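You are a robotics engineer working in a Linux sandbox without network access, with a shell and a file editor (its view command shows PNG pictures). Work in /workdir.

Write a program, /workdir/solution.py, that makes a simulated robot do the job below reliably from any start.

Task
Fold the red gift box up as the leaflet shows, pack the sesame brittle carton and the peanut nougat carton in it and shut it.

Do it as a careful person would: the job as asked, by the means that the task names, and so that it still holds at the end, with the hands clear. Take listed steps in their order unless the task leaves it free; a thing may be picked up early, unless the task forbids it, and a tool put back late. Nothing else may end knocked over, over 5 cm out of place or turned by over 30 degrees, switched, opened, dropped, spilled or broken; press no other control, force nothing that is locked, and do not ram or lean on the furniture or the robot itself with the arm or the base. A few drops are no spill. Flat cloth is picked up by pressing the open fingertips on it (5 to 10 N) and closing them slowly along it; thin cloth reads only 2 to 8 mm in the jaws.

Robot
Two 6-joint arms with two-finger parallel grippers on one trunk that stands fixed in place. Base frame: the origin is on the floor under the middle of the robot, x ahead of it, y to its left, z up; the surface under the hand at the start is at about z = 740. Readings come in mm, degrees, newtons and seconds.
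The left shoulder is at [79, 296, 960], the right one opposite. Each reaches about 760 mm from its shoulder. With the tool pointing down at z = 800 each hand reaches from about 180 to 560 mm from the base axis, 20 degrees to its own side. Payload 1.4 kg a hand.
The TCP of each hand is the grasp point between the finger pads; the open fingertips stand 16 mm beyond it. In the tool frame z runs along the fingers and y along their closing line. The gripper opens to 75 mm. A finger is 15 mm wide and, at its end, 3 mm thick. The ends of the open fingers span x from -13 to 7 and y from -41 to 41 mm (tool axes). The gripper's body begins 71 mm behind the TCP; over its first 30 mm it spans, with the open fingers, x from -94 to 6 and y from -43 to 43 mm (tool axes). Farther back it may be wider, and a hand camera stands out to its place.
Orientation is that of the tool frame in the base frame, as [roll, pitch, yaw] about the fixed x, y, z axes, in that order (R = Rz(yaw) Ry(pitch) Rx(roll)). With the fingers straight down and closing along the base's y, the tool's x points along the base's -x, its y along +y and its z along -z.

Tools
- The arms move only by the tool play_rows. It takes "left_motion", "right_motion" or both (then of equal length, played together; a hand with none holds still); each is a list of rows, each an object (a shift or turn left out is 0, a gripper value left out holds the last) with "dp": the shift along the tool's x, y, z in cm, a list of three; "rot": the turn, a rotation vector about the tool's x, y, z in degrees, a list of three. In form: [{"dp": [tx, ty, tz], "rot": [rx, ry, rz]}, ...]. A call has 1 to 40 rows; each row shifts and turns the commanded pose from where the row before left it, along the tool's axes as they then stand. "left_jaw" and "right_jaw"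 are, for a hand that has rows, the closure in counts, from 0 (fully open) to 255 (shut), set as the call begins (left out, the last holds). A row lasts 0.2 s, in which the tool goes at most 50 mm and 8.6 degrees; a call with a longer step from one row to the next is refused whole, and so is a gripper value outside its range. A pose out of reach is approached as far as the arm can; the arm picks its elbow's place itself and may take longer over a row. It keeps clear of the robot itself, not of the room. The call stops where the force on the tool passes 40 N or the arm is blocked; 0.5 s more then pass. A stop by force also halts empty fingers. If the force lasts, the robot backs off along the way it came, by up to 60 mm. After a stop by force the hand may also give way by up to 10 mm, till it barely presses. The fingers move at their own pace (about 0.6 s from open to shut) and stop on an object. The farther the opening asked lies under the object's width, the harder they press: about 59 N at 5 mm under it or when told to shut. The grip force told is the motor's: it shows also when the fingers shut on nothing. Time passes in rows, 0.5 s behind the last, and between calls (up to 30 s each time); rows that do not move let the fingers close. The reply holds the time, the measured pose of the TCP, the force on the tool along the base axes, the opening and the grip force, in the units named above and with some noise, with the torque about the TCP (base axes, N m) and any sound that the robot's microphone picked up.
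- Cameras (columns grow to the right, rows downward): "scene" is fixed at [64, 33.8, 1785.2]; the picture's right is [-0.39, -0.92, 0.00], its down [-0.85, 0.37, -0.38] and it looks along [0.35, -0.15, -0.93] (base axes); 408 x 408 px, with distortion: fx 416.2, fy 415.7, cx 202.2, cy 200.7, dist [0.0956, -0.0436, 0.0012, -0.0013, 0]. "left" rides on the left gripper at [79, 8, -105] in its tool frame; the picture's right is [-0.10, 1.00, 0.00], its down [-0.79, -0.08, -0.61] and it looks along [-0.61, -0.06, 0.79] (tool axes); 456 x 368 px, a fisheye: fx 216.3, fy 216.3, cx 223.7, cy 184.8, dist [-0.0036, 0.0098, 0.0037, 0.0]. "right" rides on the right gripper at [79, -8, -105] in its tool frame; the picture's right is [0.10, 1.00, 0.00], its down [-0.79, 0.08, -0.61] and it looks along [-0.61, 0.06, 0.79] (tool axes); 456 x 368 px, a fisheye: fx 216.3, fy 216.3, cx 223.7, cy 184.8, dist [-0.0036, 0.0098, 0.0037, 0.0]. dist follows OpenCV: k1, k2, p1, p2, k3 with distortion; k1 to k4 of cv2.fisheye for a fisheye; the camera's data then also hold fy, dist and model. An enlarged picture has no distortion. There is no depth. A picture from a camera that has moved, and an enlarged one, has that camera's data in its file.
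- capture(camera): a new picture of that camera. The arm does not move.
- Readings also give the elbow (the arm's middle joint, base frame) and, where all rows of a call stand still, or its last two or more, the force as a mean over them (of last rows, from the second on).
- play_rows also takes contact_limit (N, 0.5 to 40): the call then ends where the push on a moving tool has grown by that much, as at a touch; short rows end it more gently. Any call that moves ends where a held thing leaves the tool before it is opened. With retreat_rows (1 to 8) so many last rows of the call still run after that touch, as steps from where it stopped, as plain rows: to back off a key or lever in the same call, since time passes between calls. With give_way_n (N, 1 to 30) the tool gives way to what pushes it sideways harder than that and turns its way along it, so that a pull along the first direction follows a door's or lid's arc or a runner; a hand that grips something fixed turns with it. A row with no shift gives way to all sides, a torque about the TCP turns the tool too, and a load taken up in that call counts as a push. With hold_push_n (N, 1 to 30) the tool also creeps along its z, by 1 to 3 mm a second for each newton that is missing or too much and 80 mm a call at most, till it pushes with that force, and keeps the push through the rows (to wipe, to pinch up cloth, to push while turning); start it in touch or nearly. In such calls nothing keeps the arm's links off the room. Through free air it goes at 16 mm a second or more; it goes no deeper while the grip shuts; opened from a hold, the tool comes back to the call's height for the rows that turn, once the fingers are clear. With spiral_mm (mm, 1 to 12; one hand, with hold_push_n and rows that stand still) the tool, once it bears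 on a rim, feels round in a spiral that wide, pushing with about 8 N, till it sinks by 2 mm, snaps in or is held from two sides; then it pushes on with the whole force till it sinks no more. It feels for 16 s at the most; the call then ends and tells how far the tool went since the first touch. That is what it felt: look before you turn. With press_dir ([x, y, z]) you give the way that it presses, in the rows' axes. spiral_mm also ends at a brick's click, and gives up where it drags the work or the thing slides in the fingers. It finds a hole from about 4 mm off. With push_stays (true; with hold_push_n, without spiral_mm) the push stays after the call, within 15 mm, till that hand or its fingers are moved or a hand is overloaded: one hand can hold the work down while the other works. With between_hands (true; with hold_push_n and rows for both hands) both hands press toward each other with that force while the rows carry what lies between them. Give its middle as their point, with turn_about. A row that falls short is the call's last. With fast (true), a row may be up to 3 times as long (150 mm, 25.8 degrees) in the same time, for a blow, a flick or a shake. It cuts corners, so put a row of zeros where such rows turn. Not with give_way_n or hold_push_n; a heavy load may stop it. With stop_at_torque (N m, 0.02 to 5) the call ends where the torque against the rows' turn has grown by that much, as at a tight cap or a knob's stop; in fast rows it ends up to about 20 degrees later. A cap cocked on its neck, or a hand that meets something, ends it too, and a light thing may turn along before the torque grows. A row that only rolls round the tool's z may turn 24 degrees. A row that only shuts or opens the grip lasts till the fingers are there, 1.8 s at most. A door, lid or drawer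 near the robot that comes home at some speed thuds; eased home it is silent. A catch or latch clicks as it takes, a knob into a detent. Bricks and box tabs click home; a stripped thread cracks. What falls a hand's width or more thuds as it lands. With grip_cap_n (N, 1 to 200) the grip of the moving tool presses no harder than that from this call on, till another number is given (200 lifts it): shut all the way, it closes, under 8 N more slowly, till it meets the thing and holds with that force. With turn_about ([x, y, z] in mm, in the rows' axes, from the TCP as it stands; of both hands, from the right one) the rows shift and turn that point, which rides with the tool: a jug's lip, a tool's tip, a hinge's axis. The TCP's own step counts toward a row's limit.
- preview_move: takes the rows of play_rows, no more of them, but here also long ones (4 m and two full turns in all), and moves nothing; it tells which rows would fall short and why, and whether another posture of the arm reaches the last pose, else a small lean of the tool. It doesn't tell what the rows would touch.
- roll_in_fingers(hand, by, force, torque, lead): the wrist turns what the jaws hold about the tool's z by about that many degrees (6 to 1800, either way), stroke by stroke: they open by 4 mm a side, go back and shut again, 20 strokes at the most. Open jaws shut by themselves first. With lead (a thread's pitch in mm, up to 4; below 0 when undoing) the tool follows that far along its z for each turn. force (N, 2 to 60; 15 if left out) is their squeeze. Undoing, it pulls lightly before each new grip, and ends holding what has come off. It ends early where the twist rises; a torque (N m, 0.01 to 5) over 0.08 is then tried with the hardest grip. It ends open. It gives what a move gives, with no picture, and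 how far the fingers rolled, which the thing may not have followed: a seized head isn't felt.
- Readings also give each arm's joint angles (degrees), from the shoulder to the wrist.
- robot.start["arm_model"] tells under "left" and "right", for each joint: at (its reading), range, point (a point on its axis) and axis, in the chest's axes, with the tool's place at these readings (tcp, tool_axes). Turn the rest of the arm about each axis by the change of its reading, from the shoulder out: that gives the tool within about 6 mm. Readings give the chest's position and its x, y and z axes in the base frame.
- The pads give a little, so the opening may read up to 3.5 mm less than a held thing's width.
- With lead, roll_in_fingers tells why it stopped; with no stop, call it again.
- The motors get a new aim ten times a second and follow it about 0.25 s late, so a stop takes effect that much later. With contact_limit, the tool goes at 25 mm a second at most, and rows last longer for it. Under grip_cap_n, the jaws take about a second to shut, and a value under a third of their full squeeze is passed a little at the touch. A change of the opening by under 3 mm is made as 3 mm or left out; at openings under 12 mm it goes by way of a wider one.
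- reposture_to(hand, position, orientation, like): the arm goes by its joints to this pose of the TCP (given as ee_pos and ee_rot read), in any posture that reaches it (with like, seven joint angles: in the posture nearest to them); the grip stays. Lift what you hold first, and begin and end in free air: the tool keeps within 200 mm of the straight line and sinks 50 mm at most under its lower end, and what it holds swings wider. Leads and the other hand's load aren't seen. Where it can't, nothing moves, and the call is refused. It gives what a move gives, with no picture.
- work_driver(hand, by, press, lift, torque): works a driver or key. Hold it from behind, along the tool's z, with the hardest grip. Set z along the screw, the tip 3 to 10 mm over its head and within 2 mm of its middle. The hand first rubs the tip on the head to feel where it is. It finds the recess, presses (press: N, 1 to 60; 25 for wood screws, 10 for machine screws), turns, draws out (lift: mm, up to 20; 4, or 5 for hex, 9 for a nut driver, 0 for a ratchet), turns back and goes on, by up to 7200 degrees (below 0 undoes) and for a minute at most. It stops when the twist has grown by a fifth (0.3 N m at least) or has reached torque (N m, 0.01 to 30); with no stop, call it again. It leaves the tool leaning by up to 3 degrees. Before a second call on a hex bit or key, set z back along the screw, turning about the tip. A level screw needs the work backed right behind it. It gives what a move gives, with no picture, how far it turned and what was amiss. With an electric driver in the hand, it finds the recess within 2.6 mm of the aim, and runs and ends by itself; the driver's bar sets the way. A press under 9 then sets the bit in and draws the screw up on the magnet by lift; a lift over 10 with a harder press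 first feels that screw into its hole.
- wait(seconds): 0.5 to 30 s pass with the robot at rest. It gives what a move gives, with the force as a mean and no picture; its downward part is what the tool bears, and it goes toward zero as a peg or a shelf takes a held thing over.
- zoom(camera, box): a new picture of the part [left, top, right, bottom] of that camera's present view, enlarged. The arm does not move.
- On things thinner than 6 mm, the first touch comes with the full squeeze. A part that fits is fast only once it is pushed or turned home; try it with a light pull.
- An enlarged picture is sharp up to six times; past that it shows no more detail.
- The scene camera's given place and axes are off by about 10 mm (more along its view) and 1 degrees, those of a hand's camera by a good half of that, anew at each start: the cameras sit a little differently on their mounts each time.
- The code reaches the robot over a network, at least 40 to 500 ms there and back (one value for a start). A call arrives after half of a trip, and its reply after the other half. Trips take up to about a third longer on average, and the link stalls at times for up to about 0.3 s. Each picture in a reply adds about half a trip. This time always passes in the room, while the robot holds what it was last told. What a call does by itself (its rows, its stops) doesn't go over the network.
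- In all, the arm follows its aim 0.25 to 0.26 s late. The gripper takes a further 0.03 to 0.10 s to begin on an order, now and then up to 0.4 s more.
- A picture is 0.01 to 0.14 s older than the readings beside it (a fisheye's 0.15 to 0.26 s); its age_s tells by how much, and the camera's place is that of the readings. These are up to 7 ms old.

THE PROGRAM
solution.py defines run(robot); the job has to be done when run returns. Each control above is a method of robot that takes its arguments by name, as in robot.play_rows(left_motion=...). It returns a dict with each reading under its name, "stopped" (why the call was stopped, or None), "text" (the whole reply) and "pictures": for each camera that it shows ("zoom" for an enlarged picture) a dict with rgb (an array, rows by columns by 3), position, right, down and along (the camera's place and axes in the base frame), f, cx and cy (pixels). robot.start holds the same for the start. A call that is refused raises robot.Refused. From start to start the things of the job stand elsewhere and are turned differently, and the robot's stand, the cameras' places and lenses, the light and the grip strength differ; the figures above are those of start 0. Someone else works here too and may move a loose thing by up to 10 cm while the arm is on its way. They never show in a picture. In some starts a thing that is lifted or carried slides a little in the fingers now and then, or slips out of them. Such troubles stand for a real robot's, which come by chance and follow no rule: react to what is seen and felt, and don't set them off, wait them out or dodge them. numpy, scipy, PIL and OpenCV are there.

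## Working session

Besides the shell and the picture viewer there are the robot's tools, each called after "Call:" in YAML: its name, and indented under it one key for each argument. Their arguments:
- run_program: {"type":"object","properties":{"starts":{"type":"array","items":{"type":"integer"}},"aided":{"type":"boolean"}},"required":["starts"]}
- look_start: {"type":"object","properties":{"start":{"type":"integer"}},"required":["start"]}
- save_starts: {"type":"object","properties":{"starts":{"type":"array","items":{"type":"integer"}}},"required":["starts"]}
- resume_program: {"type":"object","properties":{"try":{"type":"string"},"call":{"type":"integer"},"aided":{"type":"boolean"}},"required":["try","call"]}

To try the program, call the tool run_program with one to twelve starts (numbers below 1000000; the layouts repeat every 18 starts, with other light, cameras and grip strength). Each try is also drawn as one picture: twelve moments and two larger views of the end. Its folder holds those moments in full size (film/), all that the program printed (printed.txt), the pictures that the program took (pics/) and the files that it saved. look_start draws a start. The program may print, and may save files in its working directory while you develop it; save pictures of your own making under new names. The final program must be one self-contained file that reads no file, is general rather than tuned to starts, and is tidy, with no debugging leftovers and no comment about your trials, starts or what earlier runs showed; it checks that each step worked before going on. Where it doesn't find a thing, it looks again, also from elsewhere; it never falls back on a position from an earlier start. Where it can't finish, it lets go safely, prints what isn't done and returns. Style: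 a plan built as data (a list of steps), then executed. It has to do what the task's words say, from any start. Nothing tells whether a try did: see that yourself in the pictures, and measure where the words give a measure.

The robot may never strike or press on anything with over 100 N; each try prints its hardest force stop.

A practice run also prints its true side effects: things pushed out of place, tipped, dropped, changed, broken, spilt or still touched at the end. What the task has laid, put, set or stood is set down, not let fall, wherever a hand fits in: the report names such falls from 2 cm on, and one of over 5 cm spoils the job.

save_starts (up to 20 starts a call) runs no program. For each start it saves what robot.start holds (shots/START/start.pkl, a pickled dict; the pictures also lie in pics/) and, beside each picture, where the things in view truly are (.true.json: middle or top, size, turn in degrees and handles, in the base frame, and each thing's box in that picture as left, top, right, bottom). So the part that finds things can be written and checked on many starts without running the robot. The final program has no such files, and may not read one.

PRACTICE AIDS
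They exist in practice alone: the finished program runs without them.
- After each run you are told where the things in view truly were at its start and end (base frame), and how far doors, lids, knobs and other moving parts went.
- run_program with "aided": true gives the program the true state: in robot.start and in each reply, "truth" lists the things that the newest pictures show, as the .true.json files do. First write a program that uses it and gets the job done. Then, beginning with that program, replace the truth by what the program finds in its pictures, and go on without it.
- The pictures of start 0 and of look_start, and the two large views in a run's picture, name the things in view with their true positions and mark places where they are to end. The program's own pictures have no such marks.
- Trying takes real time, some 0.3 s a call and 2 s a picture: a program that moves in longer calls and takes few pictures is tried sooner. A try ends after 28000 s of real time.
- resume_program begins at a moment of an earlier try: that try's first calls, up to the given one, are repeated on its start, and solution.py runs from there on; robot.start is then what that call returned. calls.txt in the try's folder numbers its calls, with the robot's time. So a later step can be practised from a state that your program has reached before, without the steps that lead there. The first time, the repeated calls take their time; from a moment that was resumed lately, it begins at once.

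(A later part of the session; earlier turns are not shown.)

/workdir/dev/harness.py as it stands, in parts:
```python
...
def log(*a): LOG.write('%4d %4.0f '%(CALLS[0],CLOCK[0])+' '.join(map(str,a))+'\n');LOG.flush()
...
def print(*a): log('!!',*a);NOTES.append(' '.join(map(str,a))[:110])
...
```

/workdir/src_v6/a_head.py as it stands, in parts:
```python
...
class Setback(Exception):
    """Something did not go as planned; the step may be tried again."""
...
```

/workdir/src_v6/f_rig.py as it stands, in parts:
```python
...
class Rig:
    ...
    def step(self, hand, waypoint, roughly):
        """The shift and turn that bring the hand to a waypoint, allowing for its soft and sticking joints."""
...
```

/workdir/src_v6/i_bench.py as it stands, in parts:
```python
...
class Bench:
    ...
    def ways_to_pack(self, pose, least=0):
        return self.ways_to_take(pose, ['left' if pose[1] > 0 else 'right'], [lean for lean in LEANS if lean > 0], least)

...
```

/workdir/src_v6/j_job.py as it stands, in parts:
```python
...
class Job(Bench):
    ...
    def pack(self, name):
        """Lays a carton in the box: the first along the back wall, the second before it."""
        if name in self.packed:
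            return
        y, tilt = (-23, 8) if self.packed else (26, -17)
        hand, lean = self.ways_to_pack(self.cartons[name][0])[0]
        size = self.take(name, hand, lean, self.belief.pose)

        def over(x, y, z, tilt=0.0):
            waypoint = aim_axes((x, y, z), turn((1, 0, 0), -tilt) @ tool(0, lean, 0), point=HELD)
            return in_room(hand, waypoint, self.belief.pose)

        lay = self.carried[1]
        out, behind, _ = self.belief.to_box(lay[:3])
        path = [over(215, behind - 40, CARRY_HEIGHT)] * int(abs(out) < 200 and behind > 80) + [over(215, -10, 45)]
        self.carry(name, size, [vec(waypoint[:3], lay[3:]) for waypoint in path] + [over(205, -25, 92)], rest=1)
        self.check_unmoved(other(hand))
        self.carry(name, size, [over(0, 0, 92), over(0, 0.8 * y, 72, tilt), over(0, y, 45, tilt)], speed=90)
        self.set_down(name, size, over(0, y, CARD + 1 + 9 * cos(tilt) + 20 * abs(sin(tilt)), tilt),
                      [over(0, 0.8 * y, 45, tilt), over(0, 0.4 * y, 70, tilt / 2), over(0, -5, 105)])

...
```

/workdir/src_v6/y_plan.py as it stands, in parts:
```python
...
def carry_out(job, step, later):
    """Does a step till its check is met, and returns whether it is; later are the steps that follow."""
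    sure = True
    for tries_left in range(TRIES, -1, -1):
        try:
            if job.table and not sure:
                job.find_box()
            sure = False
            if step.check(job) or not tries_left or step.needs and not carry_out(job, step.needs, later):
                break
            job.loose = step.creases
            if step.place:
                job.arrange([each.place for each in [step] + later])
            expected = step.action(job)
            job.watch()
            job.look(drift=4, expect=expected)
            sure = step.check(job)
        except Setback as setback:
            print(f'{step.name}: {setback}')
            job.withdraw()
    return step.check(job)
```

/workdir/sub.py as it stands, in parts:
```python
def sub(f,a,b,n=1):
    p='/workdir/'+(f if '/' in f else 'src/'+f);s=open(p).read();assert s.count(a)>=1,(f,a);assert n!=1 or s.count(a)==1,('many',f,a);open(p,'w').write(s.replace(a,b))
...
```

View /tmp/z.png

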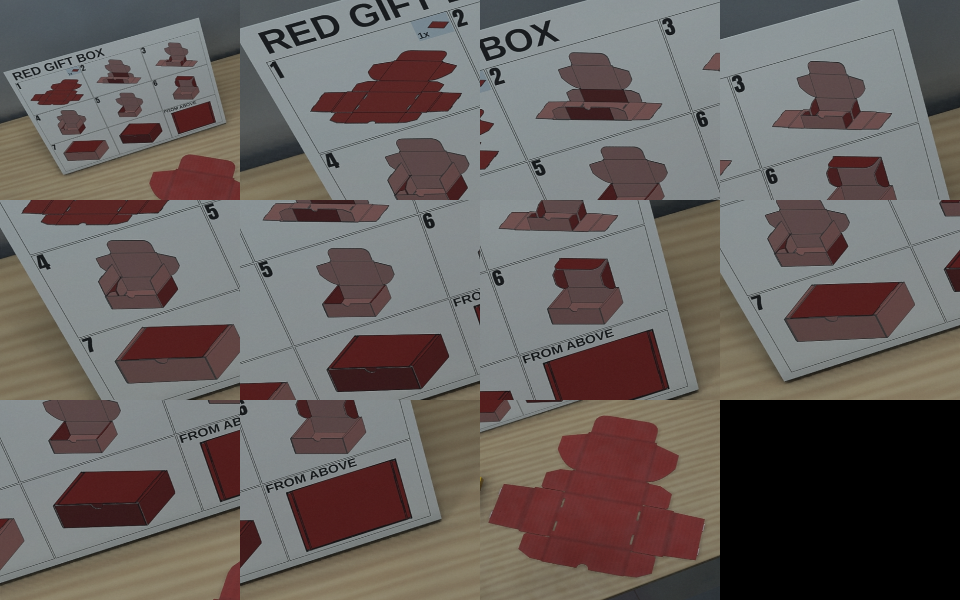

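```bash
cd /workdir && awk '$1>=183 && $1<=222' runs/084_start1018/log.txt | grep -E "look|STEP|!!|prise:167" | cut -c1-150; awk '$1>=280 && $1<=330' runs/084_start1018/log.txt | grep -E "look|STEP|!!|bend" | cut -c1-150; python3 - <<'E'
import re,glob
for f in sorted(glob.glob('runs/084*/log.txt')):
    last=None;act=False;mx=0;lo=1
    for l in open(f):
        if re.search(r'mv (drag|pull|shove)',l): act=True
        m=re.search(r'look.*? ([01]\.\d\d) \[ *(\S+) +(\S+) +(\S+) *\]',l)
        if m:
            s,*p=map(float,m.groups());lo=min(lo,s)
            if last and not act:
                d=((p[0]-last[0])**2+(p[1]-last[1])**2)**.5
                if d>22: print(f[9:18],l[:110].strip(),round(d))
            last=p;act=False
    print(f[9:18],'least share',lo,end='; ')
E
```

```text
 186  285   mv prise:1670<lift_front_wall:1684  r[-29 -81   2] d[ 1 -2 -2] F[-2  2 16] o60.5 g3  
 187  287   mv prise:1671<lift_front_wall:1684  r[-29 -81   2] d[ 1 -3 -2] F[-1  1 15] o58.1 g8  
 188  288   mv prise:1676<lift_front_wall:1684  r[-29 -80   9] d[ 1 -2 -3] F[ 3 -2 16] o57.8 g7  
 189  290   mv prise:1676<lift_front_wall:1684  r[-29 -77  15] d[ 1  1 -6] F[-1  2 18] o42.5  
 190  292   mv prise:1677<lift_front_wall:1684  r[-29 -85  19] d[ 1 -5  0] F[ 0 -1  7] o74.4  
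 191  295   mv prise:1678<lift_front_wall:1684  r[-29 -89  91] d[ 2  1 -3] F[ 5  0 -2] o74.9  
 196  301   look  lr 1.00 [371.    2.4 232. ]  front=4 rw=11
 201  304   look find_box:1286 lr 1.00 [370.6   1.7 232. ]  front=4 rw=11
 201  304 !! again lift the front wall
 204  311   look check_unmoved:1276<prise:1662 r 1.00 [372.4   2.7 231.8]  front=4 rw=11
 208  318   mv prise:1670<lift_front_wall:1684  r[-28 -85   2] d[ 1 -2 -2] F[-2  2 17] o58.8  
 209  320   mv prise:1671<lift_front_wall:1684  r[-28 -85   2] d[ 1 -2 -2] F[-1  1 16] o56.4 g8  
 210  321   mv prise:1676<lift_front_wall:1684  r[-28 -83   8] d[ 1 -3 -3] F[ 2 -2 15] o56.2 g7  
 211  323   mv prise:1676<lift_front_wall:1684  r[-28 -81  14] d[ 1 -3 -3] F[ 0 -2 19] o54.0 g10  
 212  324   mv prise:1676<lift_front_wall:1684  r[-28 -77  19] d[ 0 -3 -3] F[ 3 -4 18] o54.0 g11  
 213  325   mv prise:1676<lift_front_wall:1684  r[-28 -73  23] d[ 0 -3 -3] F[ 2 -3 18] o53.8 g10  
 214  327   mv prise:1677<lift_front_wall:1684  r[-28 -81  31] d[-1 -2 -1] F[-2  1  6] o74.2  
 215  331   mv prise:1678<lift_front_wall:1684  r[-28 -93  91] d[-1  1  0] F[ 6  1 -2] o74.6  
 220  337   look  lr 1.00 [367.8   4.6 232.1]  front=21 rw=11
 220  337 STEP 4 lift the back wall
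 280  459   look check_unmoved:1276<raise_front_wall:1743 r 0.99 [392.3   0.6 270.1]  front=22 lid=-19 lbe=-25 rbe=-25 rw=20
 283  467   mv bend:1644<raise_front_wall:1746  r[ 30 -29  40] d[ 6 -1 -2] F[ 3 -4  1] o0.0 g41  
 284  468   mv bend:1644<raise_front_wall:1746  r[ 30 -21  34] d[ 5 -5 -3] F[ 0 -2  2] o0.0 g41  
 285  468   mv bend:1644<raise_front_wall:1746  r[ 30 -16  28] d[  7 -10  -7] F[ 2 -4  2] o0.0 g41  
 293  505   look  lr 0.97 [420.2  -0.8 277.9]  front=48 lid=-20 lbe=-26 rbe=-25 rw=20
 298  508   look find_box:1286 lr 0.99 [420.2  -0.9 277.9]  front=48 lid=-20 lbe=-26 rbe=-26 rw=20
 301  512   look drag:1563<arrange:1525 lr 0.99 [421.1  -1.4 277.8]  front=48 lid=-20 lbe=-26 rbe=-25 rw=20
 310  523   look arrange:1528 lr 0.97 [409.7  -1.2 274.6]  front=48 back=86 lid=-20 lbe=-26 rbe=-25 rw=20
 310  523 !! again raise the front wall
 313  529   look check_unmoved:1276<raise_front_wall:1743 r 0.96 [410.2  -2.7 274.5]  front=48 back=86 lid=-20 lbe=-26 rbe=-25 rw=20
 316  537   mv bend:1644<raise_front_wall:1746  r[ 30 -29  40] d[-1  0 -3] F[ 1 -4  1] o0.0 g42  
 317  538   mv bend:1644<raise_front_wall:1746  r[ 30 -21  34] d[ 0 -1 -3] F[ 1 -5  3] o0.0 g42  
 318  539   mv bend:1644<raise_front_wall:1746  r[ 30 -16  28] d[ 0 -5 -1] F[ 3 -8  6] o0.0 g42  
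 326  575   look  lr 0.96 [411.1  -2.5 274.4]  front=82 back=86 lid=-20 lbe=-26 rbe=-26 rw=20
 326  575 STEP 7 fold the right back ear in
 329  578   look drag:1563<arrange:1525 lr 0.86 [412.3  -3.1 274.4]  front=84 back=86 lid=-20 lbe=-26 rbe=-25 rw=20
start1008 least share 0.77; start1009 least share 0.86; start1010 least share 0.66; start1011 187  292   look  lr 0.98 [316.9 -33.3 234.6]  front=20 rw=11 24
start1011 least share 0.87; start1012 least share 0.86; start1013 least share 0.85; start1014 least share 0.9; start1015 least share 0.78; start1016 least share 0.81; start1017 least share 0.85; start1018 293  505   look  lr 0.97 [420.2  -0.8 277.9]  front=48 lid=-20 lbe=-26 rbe=-25 rw=20 28
start1018 least share 0.86; start1024 least share 0.83; 
```

```bash
cd /workdir && cat src/c_view.py; sed -n 1,61p src/g_find.py; sed -n 105,171p src/g_find.py
```

```text
# ---------------------------------------------------------------- pictures

class View:
    """A picture with its lens and the camera's place and axes (right, down, along)."""

    def __init__(self, picture):
        self.rgb = picture['rgb']
        self.place = np.array(picture['position'], float)
        self.rot = matrix(rotvec(np.array([picture['right'], picture['down'], picture['along']], float).T))
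        self.focal = np.array([picture['f'], picture.get('fy', picture['f'])])
        self.centre = np.array([picture['cx'], picture['cy']])
        self.fisheye = picture.get('model') == 'fisheye'
        self.dist = picture.get('dist')
        r, g, b = cv2.GaussianBlur(self.rgb.astype('f4'), (0, 0), 0.6).transpose(2, 0, 1)
        self.red = (r - np.maximum(g, b)) / (r + g + 12) - np.maximum(0, (g - b) / (r + 12) - 0.12)
        self.red_step = r - 1.17 * g
        dark = (np.maximum(r, np.maximum(g, b)) < 0.5 * np.percentile(r, 85)) & (self.red < 0.14)
        self.dark = cv2.dilate(cv2.morphologyEx(dark.astype('u1'), cv2.MORPH_OPEN, np.ones((3, 3))), np.ones((5, 5)))

    @cached_property
    def colours(self):
        """Which pixels show the table, the box, each carton, other coloured things, glare and the sheen round it."""
        rgb = cv2.GaussianBlur(self.rgb.astype('f4'), (0, 0), 0.7) + 1
        r, g, b = rgb.transpose(2, 0, 1)
        wood = (g > 0.72 * r) & (g < 1.06 * r) & (b > 0.55 * g) & (b < 0.92 * g) & (r > 70)
        r, g, b = (rgb / (np.median(rgb[wood], 0) if wood.any() else 150)).transpose(2, 0, 1)
        top, low = np.maximum(r, np.maximum(g, b)), np.minimum(r, np.minimum(g, b))
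        green, blue = g - np.maximum(r, b) > 0.1 * top, (b > 1.7 * g) & (b - g > 0.25)
        purple = (r - g > 0.05 * top) & (b - r > 0.2 * top)
        white = cv2.erode(((r > 1.05) & (g > 1.2) & (b > 1.35)).astype('u1'), np.ones((5, 5)))
        return {'table': (top - low < 0.11 * top) & (top > 0.5) & (top < 1.25),
                'box': self.red > 0.18,
                'sesame brittle': (np.minimum(r, g) - b > 0.24 * top) & (np.abs(r - g) < 0.2 * top) & (top > 0.35),
                'peanut nougat': (g - r > 0.23 * top) & (b > 1.08 * g) & (b < 1.6 * g) & (b - r > 0.22),
                'other': (green | blue | purple) & (top > 0.35),
                'glare': top > 1.15,
                'sheen': cv2.distanceTransform(1 - white, cv2.DIST_L2, 3) < 22}

    def evidence(self, thing):
        """1 where a pixel speaks for the thing, -1 where it speaks against it, 0 where the thing may be hidden."""
        colours = self.colours
        if thing == 'box':
            rest = -1.0 * (~(colours['sesame brittle'] | colours['peanut nougat']) & (self.dark == 0))
        else:
            against = colours['table'] & ~colours['sheen'] | colours['box'] | colours['other']
            rest = np.where(against, -1, 0.4 * colours['glare'])
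        return np.where(colours[thing], 1, rest).astype('f4')

    def inside(self, rings):
        """Which pixels are within the pictures of these outlines."""
        mask = np.zeros(self.rgb.shape[:2], 'u1')
        if rings:
            pixels = np.round(self.project(np.vstack(rings)) * 8).astype('i4')
            for outline in np.split(pixels, np.cumsum([len(points) for points in rings])[:-1]):
                cv2.fillPoly(mask, [outline], 1, shift=3)
        return mask.view(bool)

    def on_level(self, pixels, height):
        """The points of a level plane that these pixels show."""
        rays = self.rays(pixels)
        return self.place + rays * (height - self.place[2]) / np.minimum(rays[..., 2:], -0.05)

    def lens(self, x):
        """Pixels of points given in the camera's own axes."""
        k = self.dist
        if self.fisheye:
            r = np.hypot(x[..., 0], x[..., 1]) + 1e-9
            t = np.arctan2(r, x[..., 2])
            u = x[..., :2] * (t * np.polyval([k[3], k[2], k[1], k[0], 1], np.minimum(t, 1.4) ** 2) / r)[..., None]
        else:
            u = x[..., :2] / np.maximum(x[..., 2:], 1e-3)
        return u * self.focal + self.centre

    def project(self, points):
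        return self.lens((points - self.place) @ self.rot)

    def rays(self, pixels):
        want = (np.asarray(pixels, float) - self.centre) / self.focal
        u = want.copy()
        for _ in range(5):
            if self.fisheye:
                t = np.linalg.norm(u, axis=-1, keepdims=True) + 1e-9
                x = np.concatenate([u / t * np.sin(t), np.cos(t)], -1)
            else:
                x = np.concatenate([u, np.ones_like(u[..., :1])], -1)
            u = u + want - (self.lens(x) - self.centre) / self.focal
        return unit(x) @ self.rot.T

    def shows(self, pixels):
        height, width = self.rgb.shape[:2]
        framed = (pixels > 3).all(-1) & (pixels < [width - 4, height - 4]).all(-1)
        return framed & (np.linalg.norm(pixels - self.centre, axis=-1) < 228)


def sample(image, pixels):
    flat = pixels.reshape(-1, pixels.shape[-2], 2).astype('f4')
    values = cv2.remap(image, flat[..., 0], flat[..., 1], cv2.INTER_LINEAR, borderMode=cv2.BORDER_REPLICATE)
    return values.reshape(pixels.shape[:-1] + image.shape[2:])


def outline_points(view, shape):
    """Points of the blank's edges that show against the background: place, panel, pixel and outward normal."""
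    panel = EDGES[:, 0].astype(int)
    rot, shift = shape.rot[panel], shape.shift[panel]
    from_inside = np.einsum('ni,ni->n', view.place - shift, rot[:, :, 2]) > CARD / 2
    points = np.einsum('nij,nj->ni', rot, np.c_[EDGES[:, 1:3], from_inside * CARD]) + shift
    pixels = view.project(points)
    along = view.project(points + np.einsum('nij,nj->ni', rot[:, :, :2], EDGES[:, 3:5])) - pixels
    normals = unit(np.c_[-along[:, 1], along[:, 0]]) * np.where(from_inside, 1, -1)[:, None]
    keep = np.flatnonzero(view.shows(pixels) & ((points - view.place) @ view.rot[:, 2] > 5))
    for off in (1.5, 4, -2.5):
        if len(keep):
            hit = np.isfinite(shape.first_hit(view.place, view.rays(pixels[keep] + off * normals[keep])))
            keep = keep[hit == (off < 0)]
    if len(keep):
        keep = keep[sample(view.dark, pixels[keep]) == 0]
    weight = np.minimum(1, np.linalg.norm(along[keep], axis=1) * 4 / 3)
    return points[keep], panel[keep], pixels[keep], normals[keep], weight


def find_edges(view, pixels, normals, reach):
    """How far along each normal, within its reach, the picture goes from red to not red (nan where it does not)."""
    span = np.ceil(reach.max()) + 3
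    steps = np.arange(-span, span + 0.1, 0.5)
    at = pixels[:, None] + steps[None, :, None] * normals[:, None]
    red, level = np.clip(sample(view.red, at), 0.1, 0.3), sample(view.red_step, at)
    offs, at = steps[6:-6], at[:, 6:-6]
    fall = (level[:, 5:-7] - level[:, 7:-5]) / np.maximum(level[:, 1:-11], 8)
    good = red[:, :-12] + red[:, 2:-10] - red[:, 10:-2] - red[:, 12:] > 0.22
    good &= view.shows(at) & (sample(view.dark, at) == 0) & (np.abs(offs) <= reach[:, None])
    best = np.argmax(np.where(good, np.minimum(fall, 0.5) - 0.4 * np.abs(offs) / (reach[:, None] + 4), -9), 1)
    rows = np.arange(len(best))
    near = np.clip(best[:, None] + np.arange(-3, 4), 0, len(offs) - 1)
    weight = np.clip(fall[rows[:, None], near], 0, None) ** 2 + 1e-9
    return np.where(good[rows, best], (weight * offs[near]).sum(1) / weight.sum(1), np.nan)


def finger_end(view, outward):
    """The pixel of the dark finger's very end in an enlarged picture; outward is the way that it points."""
    level = cv2.GaussianBlur(view.rgb[..., 0].astype('f4'), (0, 0), 1.0)
    dark = level < 0.6 * np.percentile(level, 3) + 0.4 * np.percentile(level, 45)
    count, labels, stats, _ = cv2.connectedComponentsWithStats(dark.astype('u1'))
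    rooted = [i for i in range(1, count) if (labels[-1] == i).any() and not (labels[0] == i).any()]
    if not rooted:
        return None
    pixels = np.argwhere(labels == max(rooted, key=lambda i: stats[i, cv2.CC_STAT_AREA]))[:, ::-1]
    ahead = pixels @ outward
    end = pixels[ahead > ahead.max() - view.focal[0] / 120]
    end = end.mean(0) + (ahead.max() - (end @ outward).mean()) * outward
    radius = view.focal[0] / 12
    filled = (np.linalg.norm(pixels - end, axis=1) < radius).sum() / (np.pi * radius ** 2)
    return end if 0.12 < filled < 0.24 else None


# ---------------------------------------------------------------- finding things

CARTON = np.array([112.0, 40.0, 18.0])
CARTONS = ('sesame brittle', 'peanut nougat')


def climb(score, start, steps, rounds):
    """The best value near start, and where it is, found in ever shorter steps along each variable."""
    best, at, steps = score(start), start, vec(steps)
    for _ in range(rounds):
        for _ in range(8):
            before = best
            for step in np.diag(steps)[steps > 0]:
                for trial in (at + step, at - step):
                    value = score(trial)
                    if value > best:
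                        best, at = value, trial
                        break
            if best == before:
                break
        steps = steps / 2
    return best, at


def placed(rings, pose):
    rot, shift = turn(UP, pose[2]), vec(pose[:2], TABLE)
    return [points @ rot.T + shift for points in rings]


class Silhouette:
    """How well outlines, put at a pose [x, y, yaw] on the table, cover a thing's colour in some shots.

    Screens are the outlines of what may hide the thing.
    """

    def __init__(self, shots, thing, screens=()):
        self.shots = [(shot, np.maximum(shot.evidence(thing), shot.inside(screens) - np.float32(1))) for shot in shots]

    def sums(self, rings, pose):
        """The sum of the evidence within the outlines, and the number of pixels that it rests on."""
        rings = placed(rings, pose)
        values = np.concatenate([evidence[shot.inside(rings)] for shot, evidence in self.shots])
        return values.sum(), np.count_nonzero(values)

    def score(self, rings, pose):
        return self.sums(rings, pose)[0]

    def best_pose(self, rings, poses, keep, steps):
        """Climbs from the best few of these poses."""
        poses = sorted(poses, key=lambda pose: -self.score(rings, pose))[:keep]
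        return max((climb(lambda pose: self.score(rings, pose), vec(pose), steps, 4) for pose in poses),
                   key=lambda found: found[0])


def seek_box(shots, shape, around, reach, yaws):
    """The pose, within reach of a place and near one of the yaws, at which this shape covers the most red."""
    offsets = np.linspace(-reach, reach, 5)
    poses = [(around[0] + x, around[1] + y, yaw) for x in offsets for y in offsets for yaw in yaws]
    return Silhouette(shots, 'box').best_pose(shape.rings(), poses, 6, (reach / 5, reach / 5, 8))[1]


            covered += seen & (plain == 0) & (sample(shot.dark, pixels) == 0)
            other |= seen & sample(colours['other'].astype('u1'), pixels)
        covered = cv2.morphologyEx((2 * covered > bare).astype('u1'), cv2.MORPH_OPEN, np.ones((3, 3)))
        bare = cv2.morphologyEx(cv2.morphologyEx(np.sign(bare), cv2.MORPH_OPEN, np.ones((3, 3))), cv2.MORPH_CLOSE, np.ones((3, 3)))
        self.top = cv2.morphologyEx(bare, cv2.MORPH_CLOSE, np.ones((19, 19)))
        self.free, self.other = bare & (1 - (other | covered)), other
        self.x, self.aside = points[:, 0, 0], np.abs(points[0, :, 1]) > 130
        self.front = np.median(self.x[np.argmax(self.top[:, ~self.aside], 0)])

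    @property
    def back(self):
        blocked = (self.free[:, ~self.aside] == 0) & (self.x > self.front + 330)[:, None] | (self.x == self.x[-1])[:, None]
        return np.percentile(self.x[np.argmax(blocked, 0)], 30)

    def make_free(self, pose, size):
        """Takes a carton off the map, and with it the table that it hid."""
        near, around = (self.layer(placed(cuboid(size + [more, more, 0]), pose)) for more in (30, 90))
        self.free |= near | around & self.top & (1 - self.other)

    def read(self, layer, points):
        """A layer's values at these points of the room; 0 off the map."""
        cells = np.round((points[..., :2] - self.CORNER) / self.CELL).astype(int)
        nearest = np.clip(cells, 0, np.subtract(layer.shape, 1))
        return layer[nearest[..., 0], nearest[..., 1]] * (cells == nearest).all(-1)

    def layer(self, rings):
        """The cells within these outlines."""
        layer = np.zeros_like(self.free)
        for points in rings:
            cells = (points[:, :2] - self.CORNER) / self.CELL
            cv2.fillPoly(layer, [np.round(cells[:, ::-1] * 8).astype('i4')], 1, shift=3)
        return layer

    def clearance(self, taken):
        """How far each cell is from the nearest one that is taken."""
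        return np.minimum(cv2.distanceTransform((taken == 0).astype('u1'), cv2.DIST_L2, 5), 250) * self.CELL


def cuboid(size):
    """The outlines of the top and the sides of a block that stands on the table."""
    foot = np.array([[1, 1, 0], [-1, 1, 0], [-1, -1, 0], [1, -1, 0]]) * size / 2
    top = foot + size * UP
    return [ring(top, 40)] + [ring(np.array([foot[i - 1], foot[i], top[i], top[i - 1]]), 40) for i in range(4)]


def seek_carton(shots, name, table, screens):
    """The pose [x, y, yaw] of a carton and its size as it lies, or None."""
    poses = []
    for shot in shots:
        mask = cv2.morphologyEx(shot.colours[name].astype('u1'), cv2.MORPH_CLOSE, np.ones((3, 3)))
        _, labels, stats, _ = cv2.connectedComponentsWithStats(cv2.erode(mask, np.ones((3, 3))))
        for label in np.argsort(-stats[1:, cv2.CC_STAT_AREA])[:6] + 1:
            points = shot.on_level(np.argwhere(labels == label)[:, ::-1], TABLE + 14)[:, :2]
            if len(points) > 40 and table.read(table.top, points).mean() > 0.7:
                poses += [vec(points.mean(0) + shift * along, np.degrees(np.arctan2(along[1], along[0])))
                          for along in np.linalg.eigh(np.cov(points.T))[1].T for shift in (0, -42, 42)]
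    if not poses:
        return None
    silhouette = Silhouette(shots, name, screens)
    flat, on_edge = CARTON, CARTON[[0, 2, 1]]
    score, pose = silhouette.best_pose(cuboid(flat), poses, 3, (8, 8, 8))
    other_score, other_pose = silhouette.best_pose(cuboid(on_edge), [pose], 1, (8, 8, 8))
    pose, size = (other_pose, on_edge) if other_score > 1.05 * score else (pose, flat)
    score, pixels = silhouette.sums(cuboid(size), pose)
    return (pose, size) if score > max(0.45 * pixels, 150) else None
```

```bash
cd /workdir && grep -B3 -A3 "lr 0.66\| [lr] 0.66" runs/084_start1010/log.txt | cut -c1-170; grep -h -B1 -A1 "look.* 0.7[0-9] \[" runs/084*/log.txt | grep look | cut -c1-150; cat src/e_belief.py | sed -n 1,146p
```

```text
 104  154   mv drag:1568<arrange:1525  l[-67 -65   3] d[2 7 8] F[-1  1  4] o0.0 g40 r[103 -19   3] d[-3 12  3] F[-1  0  4] o0.0 g45  
 105  156   mv drag:1569<arrange:1525  l[-67 -65 103] d[-1 -2 -4] F[ 0  0 -2] o0.0 g40 r[103 -19 103] d[1 0 3] F[ 0 -1 -1] o0.0 g46  
 106  158   mv watch:1238<arrange:1527  l[-227 -187  150] d[ 1 -1 -1] F[-1  3  1] o74.5 r[ 43 -56 150] d[0 1 3] F[-1  2  1] o74.9  
 110  160   look arrange:1528 lr 0.66 [ 417.  -211.8  239.8]  
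 110  160   look arrange:1528 lr 0.66 [ 417.  -211.8  239.8]  
 111  165   mv drag:1561<arrange:1525  l[-74 -48  49] d[ 0 -2  1] F[0 1 1] o0.0 g46 r[73 48 48] d[ 1 -1 -1] F[-1 -1  1] o0.0 g40  
 113  165   look drag:1563<arrange:1525 lr 0.99 [ 423.6 -202.3  240.4]  
 114  166   mv drag:1566<arrange:1525  l[-63 -48  13] d[-1  0  0] F[-3 -4  1] o0.0 g45 r[85 46 12] d[ 1  0 -3] F[0 1 1] o0.0 g40  
 408  908   look check_unmoved:1276<pack:1869 r 0.77 [348.6  -7.6 270.7]  lid=-21 rw=19
 408  908   look check_unmoved:1276<pack:1869 r 0.77 [348.5  -7.7 270.8]  lid=-21 rw=19
 432  958   look check_unmoved:1276<pack:1869 r 0.77 [349.2  -6.8 270.7]  lid=-21 rw=18
 432  958   look check_unmoved:1276<pack:1869 r 0.77 [349.2  -7.  270.8]  lid=-21 rw=18
  75  103   look park:1489<clear:1481 lr 0.77 [ 440.7 -206.5  246.1]  
  75  103   look park:1489<clear:1481 lr 0.75 [ 440.2 -207.4  246. ]  
  98  143   look park:1489<clear:1481 lr 0.72 [ 440.6 -208.6  246. ]  
  98  143   look park:1489<clear:1481 lr 0.71 [ 440.5 -208.9  246. ]  
 122  179   look arrange:1528 lr 0.71 [405.2 -54.5 231.9]  
 122  179   look arrange:1528 lr 0.71 [405.3 -54.6 231.8]  
 134  194   look arrange:1528 lr 0.76 [402.7 -19.6 231.1]  
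 134  194   look arrange:1528 lr 0.77 [402.7 -19.6 231.1]  
 444  783   look lock_side_wall:1837 r 0.79 [374.5  -3.7 266.6]  lid=-19 ro=47 rt=-2 rfe=81 rbe=86 rw=21
 444  783   look lock_side_wall:1837 r 0.78 [374.7  -1.1 266.8]  lid=-20 rt=-23 ri=-17 rfe=81 rbe=86 rw=21
 561 1033   look  lr 0.74 [367.1  -9.  270.3]  lid=34 tuck=70 lw=87
 561 1033   look  lr 0.75 [367.1  -8.9 270.3]  lid=34 tuck=70 lw=99 rw=83
 477 1031   look check_unmoved:1276<pack:1869 r 0.78 [350.3  -8.  267.8]  lid=-20 rw=21
 477 1031   look check_unmoved:1276<pack:1869 r 0.78 [350.3  -7.9 267.8]  lid=-20 rw=21
# ---------------------------------------------------------------- what the pictures have shown so far

class Belief:
    """A Kalman filter over the errors of the arms and cameras, the box's place and the angle of each crease."""
    ARM = {'left': slice(0, 18), 'right': slice(18, 36)}
    BOX, ANGLES, BLANK = slice(36, 39), slice(39, None), slice(36, None)

    def __init__(self, arms):
        self.arms = arms
        self.mean = vec(ARM_ERROR, ARM_ERROR, np.zeros(3 + len(FOLDS)))
        self.cov = np.diag(vec(ARM_SPREAD, ARM_SPREAD, 50, 50, 20, [0.3] * len(FOLDS)) ** 2)
        self.free = np.ones(len(FOLDS), bool)
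        for hand in HANDS:
            arms[hand].error = self.mean[self.ARM[hand]]

    @property
    def pose(self):
        return self.mean[self.BOX].copy()

    @property
    def origin(self):
        return vec(self.mean[self.BOX][:2], TABLE)

    @property
    def yaw(self):
        return self.mean[self.BOX][2]

    @property
    def shape(self):
        return Shape(self.mean[self.ANGLES])

    def angle(self, fold):
        return self.mean[self.ANGLES][FOLDS.index(fold)]

    def to_box(self, point):
        return (point - self.origin) @ turn(UP, self.yaw)

    def save(self):
        return self.mean.copy(), self.cov.copy()

    def restore(self, saved):
        self.mean[:], self.cov[:] = saved

    def assume(self, fold, angle, spread):
        """Forgets a crease's angle and takes this one."""
        i = self.ANGLES.start + FOLDS.index(fold)
        self.cov[i, :] = self.cov[:, i] = 0
        self.mean[i], self.cov[i, i] = angle, spread ** 2

    def fix(self, angles):
        """These creases can no longer leave these angles."""
        for fold, angle in angles.items():
            self.assume(fold, angle, 0.5)
            self.free[FOLDS.index(fold)] = False

    def loosen(self, mm):
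        """The box may have slid by about so much, and the creases that are bent may have crept."""
        bent = self.free & (np.abs(self.mean[self.ANGLES]) > 3)
        self.cov[self.BLANK, self.BLANK] += np.diag(vec(mm, mm, mm / 2.5, 1.2 * bent)) ** 2

    def camera(self, shot):
        """A shot's camera in the room: place, axes, and how these shift and turn with the state."""
        jac = np.zeros((6, len(self.mean)))
        arm = self.arms[shot.camera]
        p, rot, points, axes = arm.true_chain(shot.q, shot.lead)
        given = rot @ shot.mount[1]
        place = p + rot @ shot.mount[0] + given @ arm.error[12:15]
        part = jac[:, self.ARM[shot.camera]]
        part[:3, :6], part[3:, :6] = np.radians(np.cross(axes, place - points)).T, axes.T
        part[:3, 6:9] = part[3:, 9:12] = np.eye(3)
        part[:3, 9:12] = np.radians(np.cross(np.eye(3), place - points[0])).T
        part[:3, 12:15] = part[3:, 15:18] = given
        return place, given @ matrix(arm.error[15:18]), jac

    def put_in_room(self, shots):
        for shot in shots:
            shot.place, shot.rot, _ = self.camera(shot)

    def set_view(self, shot, local=np.zeros(6)):
        """Puts the shot's camera into the box frame and tells how it moves there with the state."""
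        place, rot, jac = self.camera(shot)
        jac[:2, self.BOX.start:self.BOX.start + 2] = -np.eye(2)
        jac[:, self.BOX.start + 2] = -vec(np.radians(np.cross(UP, place - self.origin)), UP)
        back = turn(UP, -self.yaw)
        shot.place, shot.rot = self.to_box(place) + local[:3], matrix(local[3:]) @ back @ rot
        return np.vstack([back @ jac[:3], back @ jac[3:]])

    def fit(self, shot):
        """Lays the blank's outline on the picture's and learns from it; returns the share of it that matched."""
        size = len(self.mean)
        before = vec(self.mean, np.zeros(6))
        prior = np.diag(vec(np.zeros(size), [shot.play] * 3, [shot.play / 4] * 3) ** 2)
        prior[:size, :size] = self.cov
        firmness = np.linalg.inv(prior)
        state, share = before.copy(), 0.0
        for widen in (3, 2.5, 1.8, 1.2, 0.7, 0.4, 0.2, 0.1):
            moves = np.c_[self.set_view(shot, state[size:]), np.eye(6)]
            shape = self.shape
            points, panel, pixels, normals, weight = outline_points(shot, shape)
            if len(points) < 10:
                share = 0.0
                break
            pull = np.stack([((shot.project(points + 0.1 * e) - pixels) * normals).sum(1) * 10 for e in np.eye(3)], 1)
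            jac = -np.c_[pull, np.radians(np.cross(points - shot.place, pull))] @ moves
            swing = np.cross(shape.axis[None], points[:, None] - shape.pivot[None])
            jac[:, self.ANGLES.start:size] = np.radians(np.einsum('nkj,nj->nk', swing, pull)) * CARRIED[panel]
            reach = np.minimum(widen * np.sqrt(((jac @ prior) * jac).sum(1)), 12 * widen) + 2.5
            miss = find_edges(shot, pixels, normals, reach)
            found = np.isfinite(miss)
            miss, step = np.where(found, miss, 0), np.zeros(len(state))
            for scale in (2, 3, 4, 5, 5):
                trust = found * weight / ((1 + ((miss - jac @ step) * scale / reach) ** 2) * (0.6 + reach / 6)) ** 2
                gained = firmness + jac.T @ (jac * trust[:, None])
                step = np.linalg.solve(gained, jac.T @ (trust * miss) - firmness @ (state - before))
            state += step
            self.mean[:] = state[:size]
            share = np.mean(found & (np.abs(miss - jac @ step) < 1))
        if share < 0.45:
            self.mean[:] = before[:size]
            self.set_view(shot)
        else:
            self.set_view(shot, state[size:])
            self.cov = np.linalg.inv(gained)[:size, :size]
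        return share

    def finger_ray(self, shot, point):
        """The way from a hand's camera to a point of its tool, in the camera's axes."""
        error = self.arms[shot.camera].error
        return unit(((point - shot.mount[0]) @ shot.mount[1] - error[12:15]) @ matrix(error[15:18]))

    def learn_finger(self, shot, point, pixel):
        """Learns from where a known point of the tool shows in its own camera."""
        columns = np.arange(12, 18) + self.ARM[shot.camera].start
        before = self.mean.copy()
        for _ in range(3):
            expected = shot.lens(self.finger_ray(shot, point))
            jac = np.zeros((2, len(self.mean)))
            for i in columns:
                self.mean[i] += 0.01
                jac[:, i] = (shot.lens(self.finger_ray(shot, point)) - expected) / 0.01
                self.mean[i] -= 0.01
            gain = self.cov @ jac.T @ np.linalg.inv(jac @ self.cov @ jac.T + (shot.focal[0] / 800) ** 2 * np.eye(2))
            self.mean[:] = before + gain @ (pixel - expected + jac @ (self.mean - before))
        self.cov -= gain @ jac @ self.cov
```

```bash
cd /workdir && python3 - <<'E'
from sub import *
sub('j_job.py',"""        hand, lean = self.ways_to_pack(self.cartons[name][0])[0]
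""","""        ways = self.ways_to_pack(self.cartons[name][0])
        if not ways:
            raise Setback(f'the {name} carton lies where it cannot be packed from')
        hand, lean = ways[0]
""")
sub('y_plan.py',"""        except Setback as setback:
            print(f'{step.name}: {setback}')
""","""        except Exception as trouble:        # whatever it was, the hands let go before anything else is tried
            print(f'{step.name}: {trouble!r}')
""")
E
python3 build.py dev
```

```text
(no output)
```

Call:
run_program:
  starts: [2009,2010,2011,2012,2013,2015,2017,2019,2014,2005,2008,2000]

```text
start 2009: the program ran to its end; ended at 1146 s after 636 calls; force stops 0; side effects: none; picture: runs/085_start2009/film.png
truly, at the start (base frame, mm): red gift box middle [559.0, -168.0, 741.0], turned 150.0 degrees; sesame brittle carton middle [372.0, 223.0, 749.0], turned 133.0 degrees; red gift box inside top [557.0, -172.0, 742.0], turned 150.0 degrees; peanut nougat carton middle [377.0, -1.0, 749.0], turned 29.0 degrees; red gift box right lid wing middle [396.0, -264.0, 741.0], turned to 0.0 degrees (shut 90.0, open 0.0); red gift box right back ear middle [433.0, -188.0, 741.0], turned to 0.0 degrees (shut 90.0, open 0.0); purple lead middle [422.0, 450.0, 742.0]; red gift box right inner wall middle [413.0, -82.0, 741.0], turned to 0.0 degrees (shut 90.0, open 0.0); red gift box right wall top middle [440.0, -98.0, 741.0], turned to 0.0 degrees (shut 90.0, open 0.0); green lead middle [422.0, 340.0, 742.0]; red gift box right outer wall middle [467.0, -114.0, 741.0], turned to -0.0 degrees (shut 90.0, open 0.0); red gift box lid middle [476.0, -310.0, 741.0], turned to -0.0 degrees (shut 90.0, open 0.0); red gift box back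 wall middle [517.0, -239.0, 741.0], turned to -0.0 degrees (shut 90.0, open 0.0); red gift box tuck flap middle [437.0, -377.0, 741.0], turned to -0.0 degrees (shut 90.0, open 0.0); red gift box right front ear middle [515.0, -48.0, 741.0], turned to -0.0 degrees (shut 90.0, open 0.0); purple round plug middle [542.0, 428.0, 746.0], turned -90.0 degrees
truly, at the end (base frame, mm): red gift box middle [360.0, -2.0, 741.0], turned -92.0 degrees; red gift box right wall top middle [357.0, -78.0, 799.0], turned to 87.8 degrees (shut 90.0, open 0.0); red gift box left wall top middle [362.0, 74.0, 799.0], turned to 87.6 degrees (shut 90.0, open 0.0); red gift box right front ear middle [327.0, -77.0, 769.0], turned to 89.5 degrees (shut 90.0, open 0.0); red gift box right outer wall middle [357.0, -80.0, 770.0], turned to 89.5 degrees (shut 90.0, open 0.0); red gift box left outer wall middle [362.0, 77.0, 770.0], turned to 89.5 degrees (shut 90.0, open 0.0); red gift box right inner wall middle [357.0, -75.0, 771.0], turned to 91.5 degrees (shut 90.0, open 0.0); red gift box left inner wall middle [362.0, 71.0, 771.0], turned to 91.7 degrees (shut 90.0, open 0.0); red gift box right back ear middle [387.0, -79.0, 768.0], turned to 89.5 degrees (shut 90.0, open 0.0); red gift box lid middle [359.0, -2.0, 797.0], turned to 90.9 degrees (shut 90.0, open 0.0); red gift box front wall middle [306.0, 0.0, 770.0], turned to 89.1 degrees (shut 90.0, open 0.0); red gift box back wall middle [412.0, -3.0, 770.0], turned to 91.3 degrees (shut 90.0, open 0.0); green lead middle [422.0, 340.0, 742.0]; green round plug middle [542.0, 318.0, 746.0], turned -90.0 degrees; green flat plug middle [541.0, 362.0, 745.0], turned -90.0 degrees; purple lead middle [422.0, 450.0, 742.0]
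truly, parts that move: red gift box right lid wing turns from 90 (shut) to 0 (open) degrees: 0 at the start, 0 to 106.8 on the way, 89 at the end; red gift box right back ear turns from 90 (shut) to 0 (open) degrees: 0 at the start, -41.6 to 163.5 on the way, 89.5 at the end; red gift box right inner wall turns from 90 (shut) to 0 (open) degrees: 0 at the start, 0 to 109.5 on the way, 91.5 at the end; red gift box right wall top turns from 90 (shut) to 0 (open) degrees: 0 at the start, -0.2 to 103.3 on the way, 87.8 at the end; red gift box right outer wall turns from 90 (shut) to 0 (open) degrees: -0 at the start, -2.2 to 90.5 on the way, 89.5 at the end; red gift box lid turns from 90 (shut) to 0 (open) degrees: -0 at the start, -57.3 to 90.9 on the way, 90.9 at the end; red gift box back wall turns from 90 (shut) to 0 (open) degrees: -0 at the start, -0.2 to 91.7 on the way, 91.3 at the end; red gift box tuck flap turns from 90 (shut) to 0 (open) degrees: -0 at the start, -0 to 133.5 on the way, 88.6 at the end
OK step 20 t=1145 real=1287

start 2010: the program ran to its end; ended at 1014 s after 553 calls; force stops 0; side effects: none; picture: runs/085_start2010/film.png
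truly, at the start (base frame, mm): red gift box middle [405.0, -19.0, 741.0], turned -76.0 degrees; sesame brittle carton middle [329.0, 228.0, 749.0], turned -170.0 degrees; red gift box inside top [409.0, -18.0, 742.0], turned -76.0 degrees; peanut nougat carton middle [376.0, 350.0, 749.0], turned -132.0 degrees; price ticket middle [386.0, -440.0, 768.0], turned -90.0 degrees; ticket rest middle [385.0, -440.0, 749.0], turned -90.0 degrees; wheel housing middle [465.0, -540.0, 783.0], turned -96.0 degrees; catch cup middle [335.0, -548.0, 757.0], turned -82.0 degrees; red gift box left inner wall middle [364.0, 146.0, 741.0], turned to 0.0 degrees (shut 90.0, open 0.0); red gift box left wall top middle [372.0, 116.0, 741.0], turned to 0.0 degrees (shut 90.0, open 0.0); dispenser stand middle [433.0, -680.0, 790.0], turned -90.0 degrees; red gift box left outer wall middle [379.0, 85.0, 741.0], turned to -0.0 degrees (shut 90.0, open 0.0); green lead middle [372.0, 440.0, 742.0]; red gift box left front ear middle [303.0, 58.0, 741.0], turned to -0.0 degrees (shut 90.0, open 0.0); red gift box left back ear middle [460.0, 97.0, 741.0], turned to 0.0 degrees (shut 90.0, open 0.0); red gift box right inner wall middle [446.0, -184.0, 741.0], turned to 0.0 degrees (shut 90.0, open 0.0)
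truly, at the end (base frame, mm): red gift box middle [352.0, 1.0, 741.0], turned -91.0 degrees; red gift box right wall top middle [351.0, -76.0, 799.0], turned to 88.3 degrees (shut 90.0, open 0.0); red gift box left wall top middle [353.0, 77.0, 799.0], turned to 87.4 degrees (shut 90.0, open 0.0); red gift box right lid wing middle [350.0, -70.0, 776.0], turned to 88.9 degrees (shut 90.0, open 0.0); red gift box right outer wall middle [351.0, -78.0, 770.0], turned to 89.5 degrees (shut 90.0, open 0.0); red gift box right inner wall middle [351.0, -73.0, 771.0], turned to 91.0 degrees (shut 90.0, open 0.0); red gift box left lid wing middle [352.0, 71.0, 777.0], turned to 88.9 degrees (shut 90.0, open 0.0); red gift box left outer wall middle [353.0, 79.0, 770.0], turned to 89.5 degrees (shut 90.0, open 0.0); red gift box right back ear middle [381.0, -76.0, 768.0], turned to 89.5 degrees (shut 90.0, open 0.0); red gift box lid middle [352.0, 1.0, 798.0], turned to 89.6 degrees (shut 90.0, open 0.0); red gift box front wall middle [298.0, 1.0, 770.0], turned to 89.1 degrees (shut 90.0, open 0.0); red gift box back wall middle [405.0, 0.0, 770.0], turned to 91.3 degrees (shut 90.0, open 0.0); green lead middle [372.0, 440.0, 742.0]; ticket rest middle [385.0, -440.0, 749.0], turned -90.0 degrees; green round plug middle [492.0, 418.0, 746.0], turned -90.0 degrees; green flat plug middle [491.0, 462.0, 745.0], turned -90.0 degrees
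truly, parts that move: red gift box left inner wall turns from 90 (shut) to 0 (open) degrees: 0 at the start, -0.2 to 110.9 on the way, 91.9 at the end; red gift box left wall top turns from 90 (shut) to 0 (open) degrees: 0 at the start, -0.4 to 100.4 on the way, 87.4 at the end; red gift box left outer wall turns from 90 (shut) to 0 (open) degrees: -0 at the start, -2.3 to 90.5 on the way, 89.5 at the end; red gift box left front ear turns from 90 (shut) to 0 (open) degrees: -0 at the start, -10.3 to 160.6 on the way, 89.5 at the end; red gift box left back ear turns from 90 (shut) to 0 (open) degrees: 0 at the start, -54.2 to 161.4 on the way, 89.5 at the end; red gift box right inner wall turns from 90 (shut) to 0 (open) degrees: 0 at the start, 0 to 101.5 on the way, 91 at the end; red gift box right front ear turns from 90 (shut) to 0 (open) degrees: -0 at the start, -10.3 to 161.9 on the way, 89.5 at the end; red gift box right wall top turns from 90 (shut) to 0 (open) degrees: 0 at the start, -0.3 to 102.6 on the way, 88.3 at the end
OK step 20 t=1014 real=1152

start 2011: the program ran to its end; ended at 1251 s after 558 calls; force stops 0; side effects: none; picture: runs/085_start2011/film.png
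truly, at the start (base frame, mm): red gift box middle [319.0, -81.0, 741.0], turned -74.0 degrees; sesame brittle carton middle [369.0, 101.0, 750.0], turned 148.0 degrees; red gift box inside top [323.0, -80.0, 742.0], turned -74.0 degrees; peanut nougat carton middle [555.0, 172.0, 749.0], turned 89.0 degrees; red gift box front wall middle [240.0, -104.0, 741.0], turned to -0.0 degrees (shut 90.0, open 0.0); red gift box right outer wall middle [349.0, -185.0, 741.0], turned to -0.0 degrees (shut 90.0, open 0.0); red gift box right front ear middle [269.0, -199.0, 741.0], turned to -0.0 degrees (shut 90.0, open 0.0); red gift box back wall middle [398.0, -59.0, 741.0], turned to 0.0 degrees (shut 90.0, open 0.0); red gift box right wall top middle [357.0, -215.0, 741.0], turned to -0.0 degrees (shut 90.0, open 0.0); red gift box right back ear middle [424.0, -155.0, 741.0], turned to 0.0 degrees (shut 90.0, open 0.0); red gift box left inner wall middle [272.0, 81.0, 741.0], turned to -0.0 degrees (shut 90.0, open 0.0); red gift box right inner wall middle [366.0, -244.0, 741.0], turned to -0.0 degrees (shut 90.0, open 0.0); red gift box left outer wall middle [289.0, 22.0, 741.0], turned to -0.0 degrees (shut 90.0, open 0.0); green lead middle [322.0, 340.0, 742.0]; red gift box left front ear middle [214.0, -8.0, 741.0], turned to -0.0 degrees (shut 90.0, open 0.0); green round plug middle [442.0, 318.0, 746.0], turned -90.0 degrees
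truly, at the end (base frame, mm): red gift box middle [364.0, 1.0, 741.0], turned -89.0 degrees; red gift box left wall top middle [363.0, 77.0, 799.0], turned to 88.0 degrees (shut 90.0, open 0.0); red gift box right wall top middle [366.0, -75.0, 799.0], turned to 88.2 degrees (shut 90.0, open 0.0); red gift box left outer wall middle [362.0, 80.0, 770.0], turned to 89.5 degrees (shut 90.0, open 0.0); red gift box right outer wall middle [366.0, -77.0, 770.0], turned to 89.5 degrees (shut 90.0, open 0.0); red gift box left inner wall middle [363.0, 75.0, 771.0], turned to 91.3 degrees (shut 90.0, open 0.0); red gift box right inner wall middle [366.0, -72.0, 771.0], turned to 91.0 degrees (shut 90.0, open 0.0); red gift box right back ear middle [396.0, -74.0, 768.0], turned to 89.5 degrees (shut 90.0, open 0.0); red gift box lid middle [364.0, 1.0, 797.0], turned to 90.9 degrees (shut 90.0, open 0.0); red gift box front wall middle [310.0, 0.0, 770.0], turned to 89.1 degrees (shut 90.0, open 0.0); red gift box back wall middle [417.0, 2.0, 770.0], turned to 91.3 degrees (shut 90.0, open 0.0); green lead middle [322.0, 340.0, 742.0]; green round plug middle [442.0, 318.0, 746.0], turned -90.0 degrees; green flat plug middle [441.0, 362.0, 745.0], turned -90.0 degrees; purple lead middle [322.0, 450.0, 742.0]; ticket rest middle [335.0, -540.0, 749.0], turned -90.0 degrees
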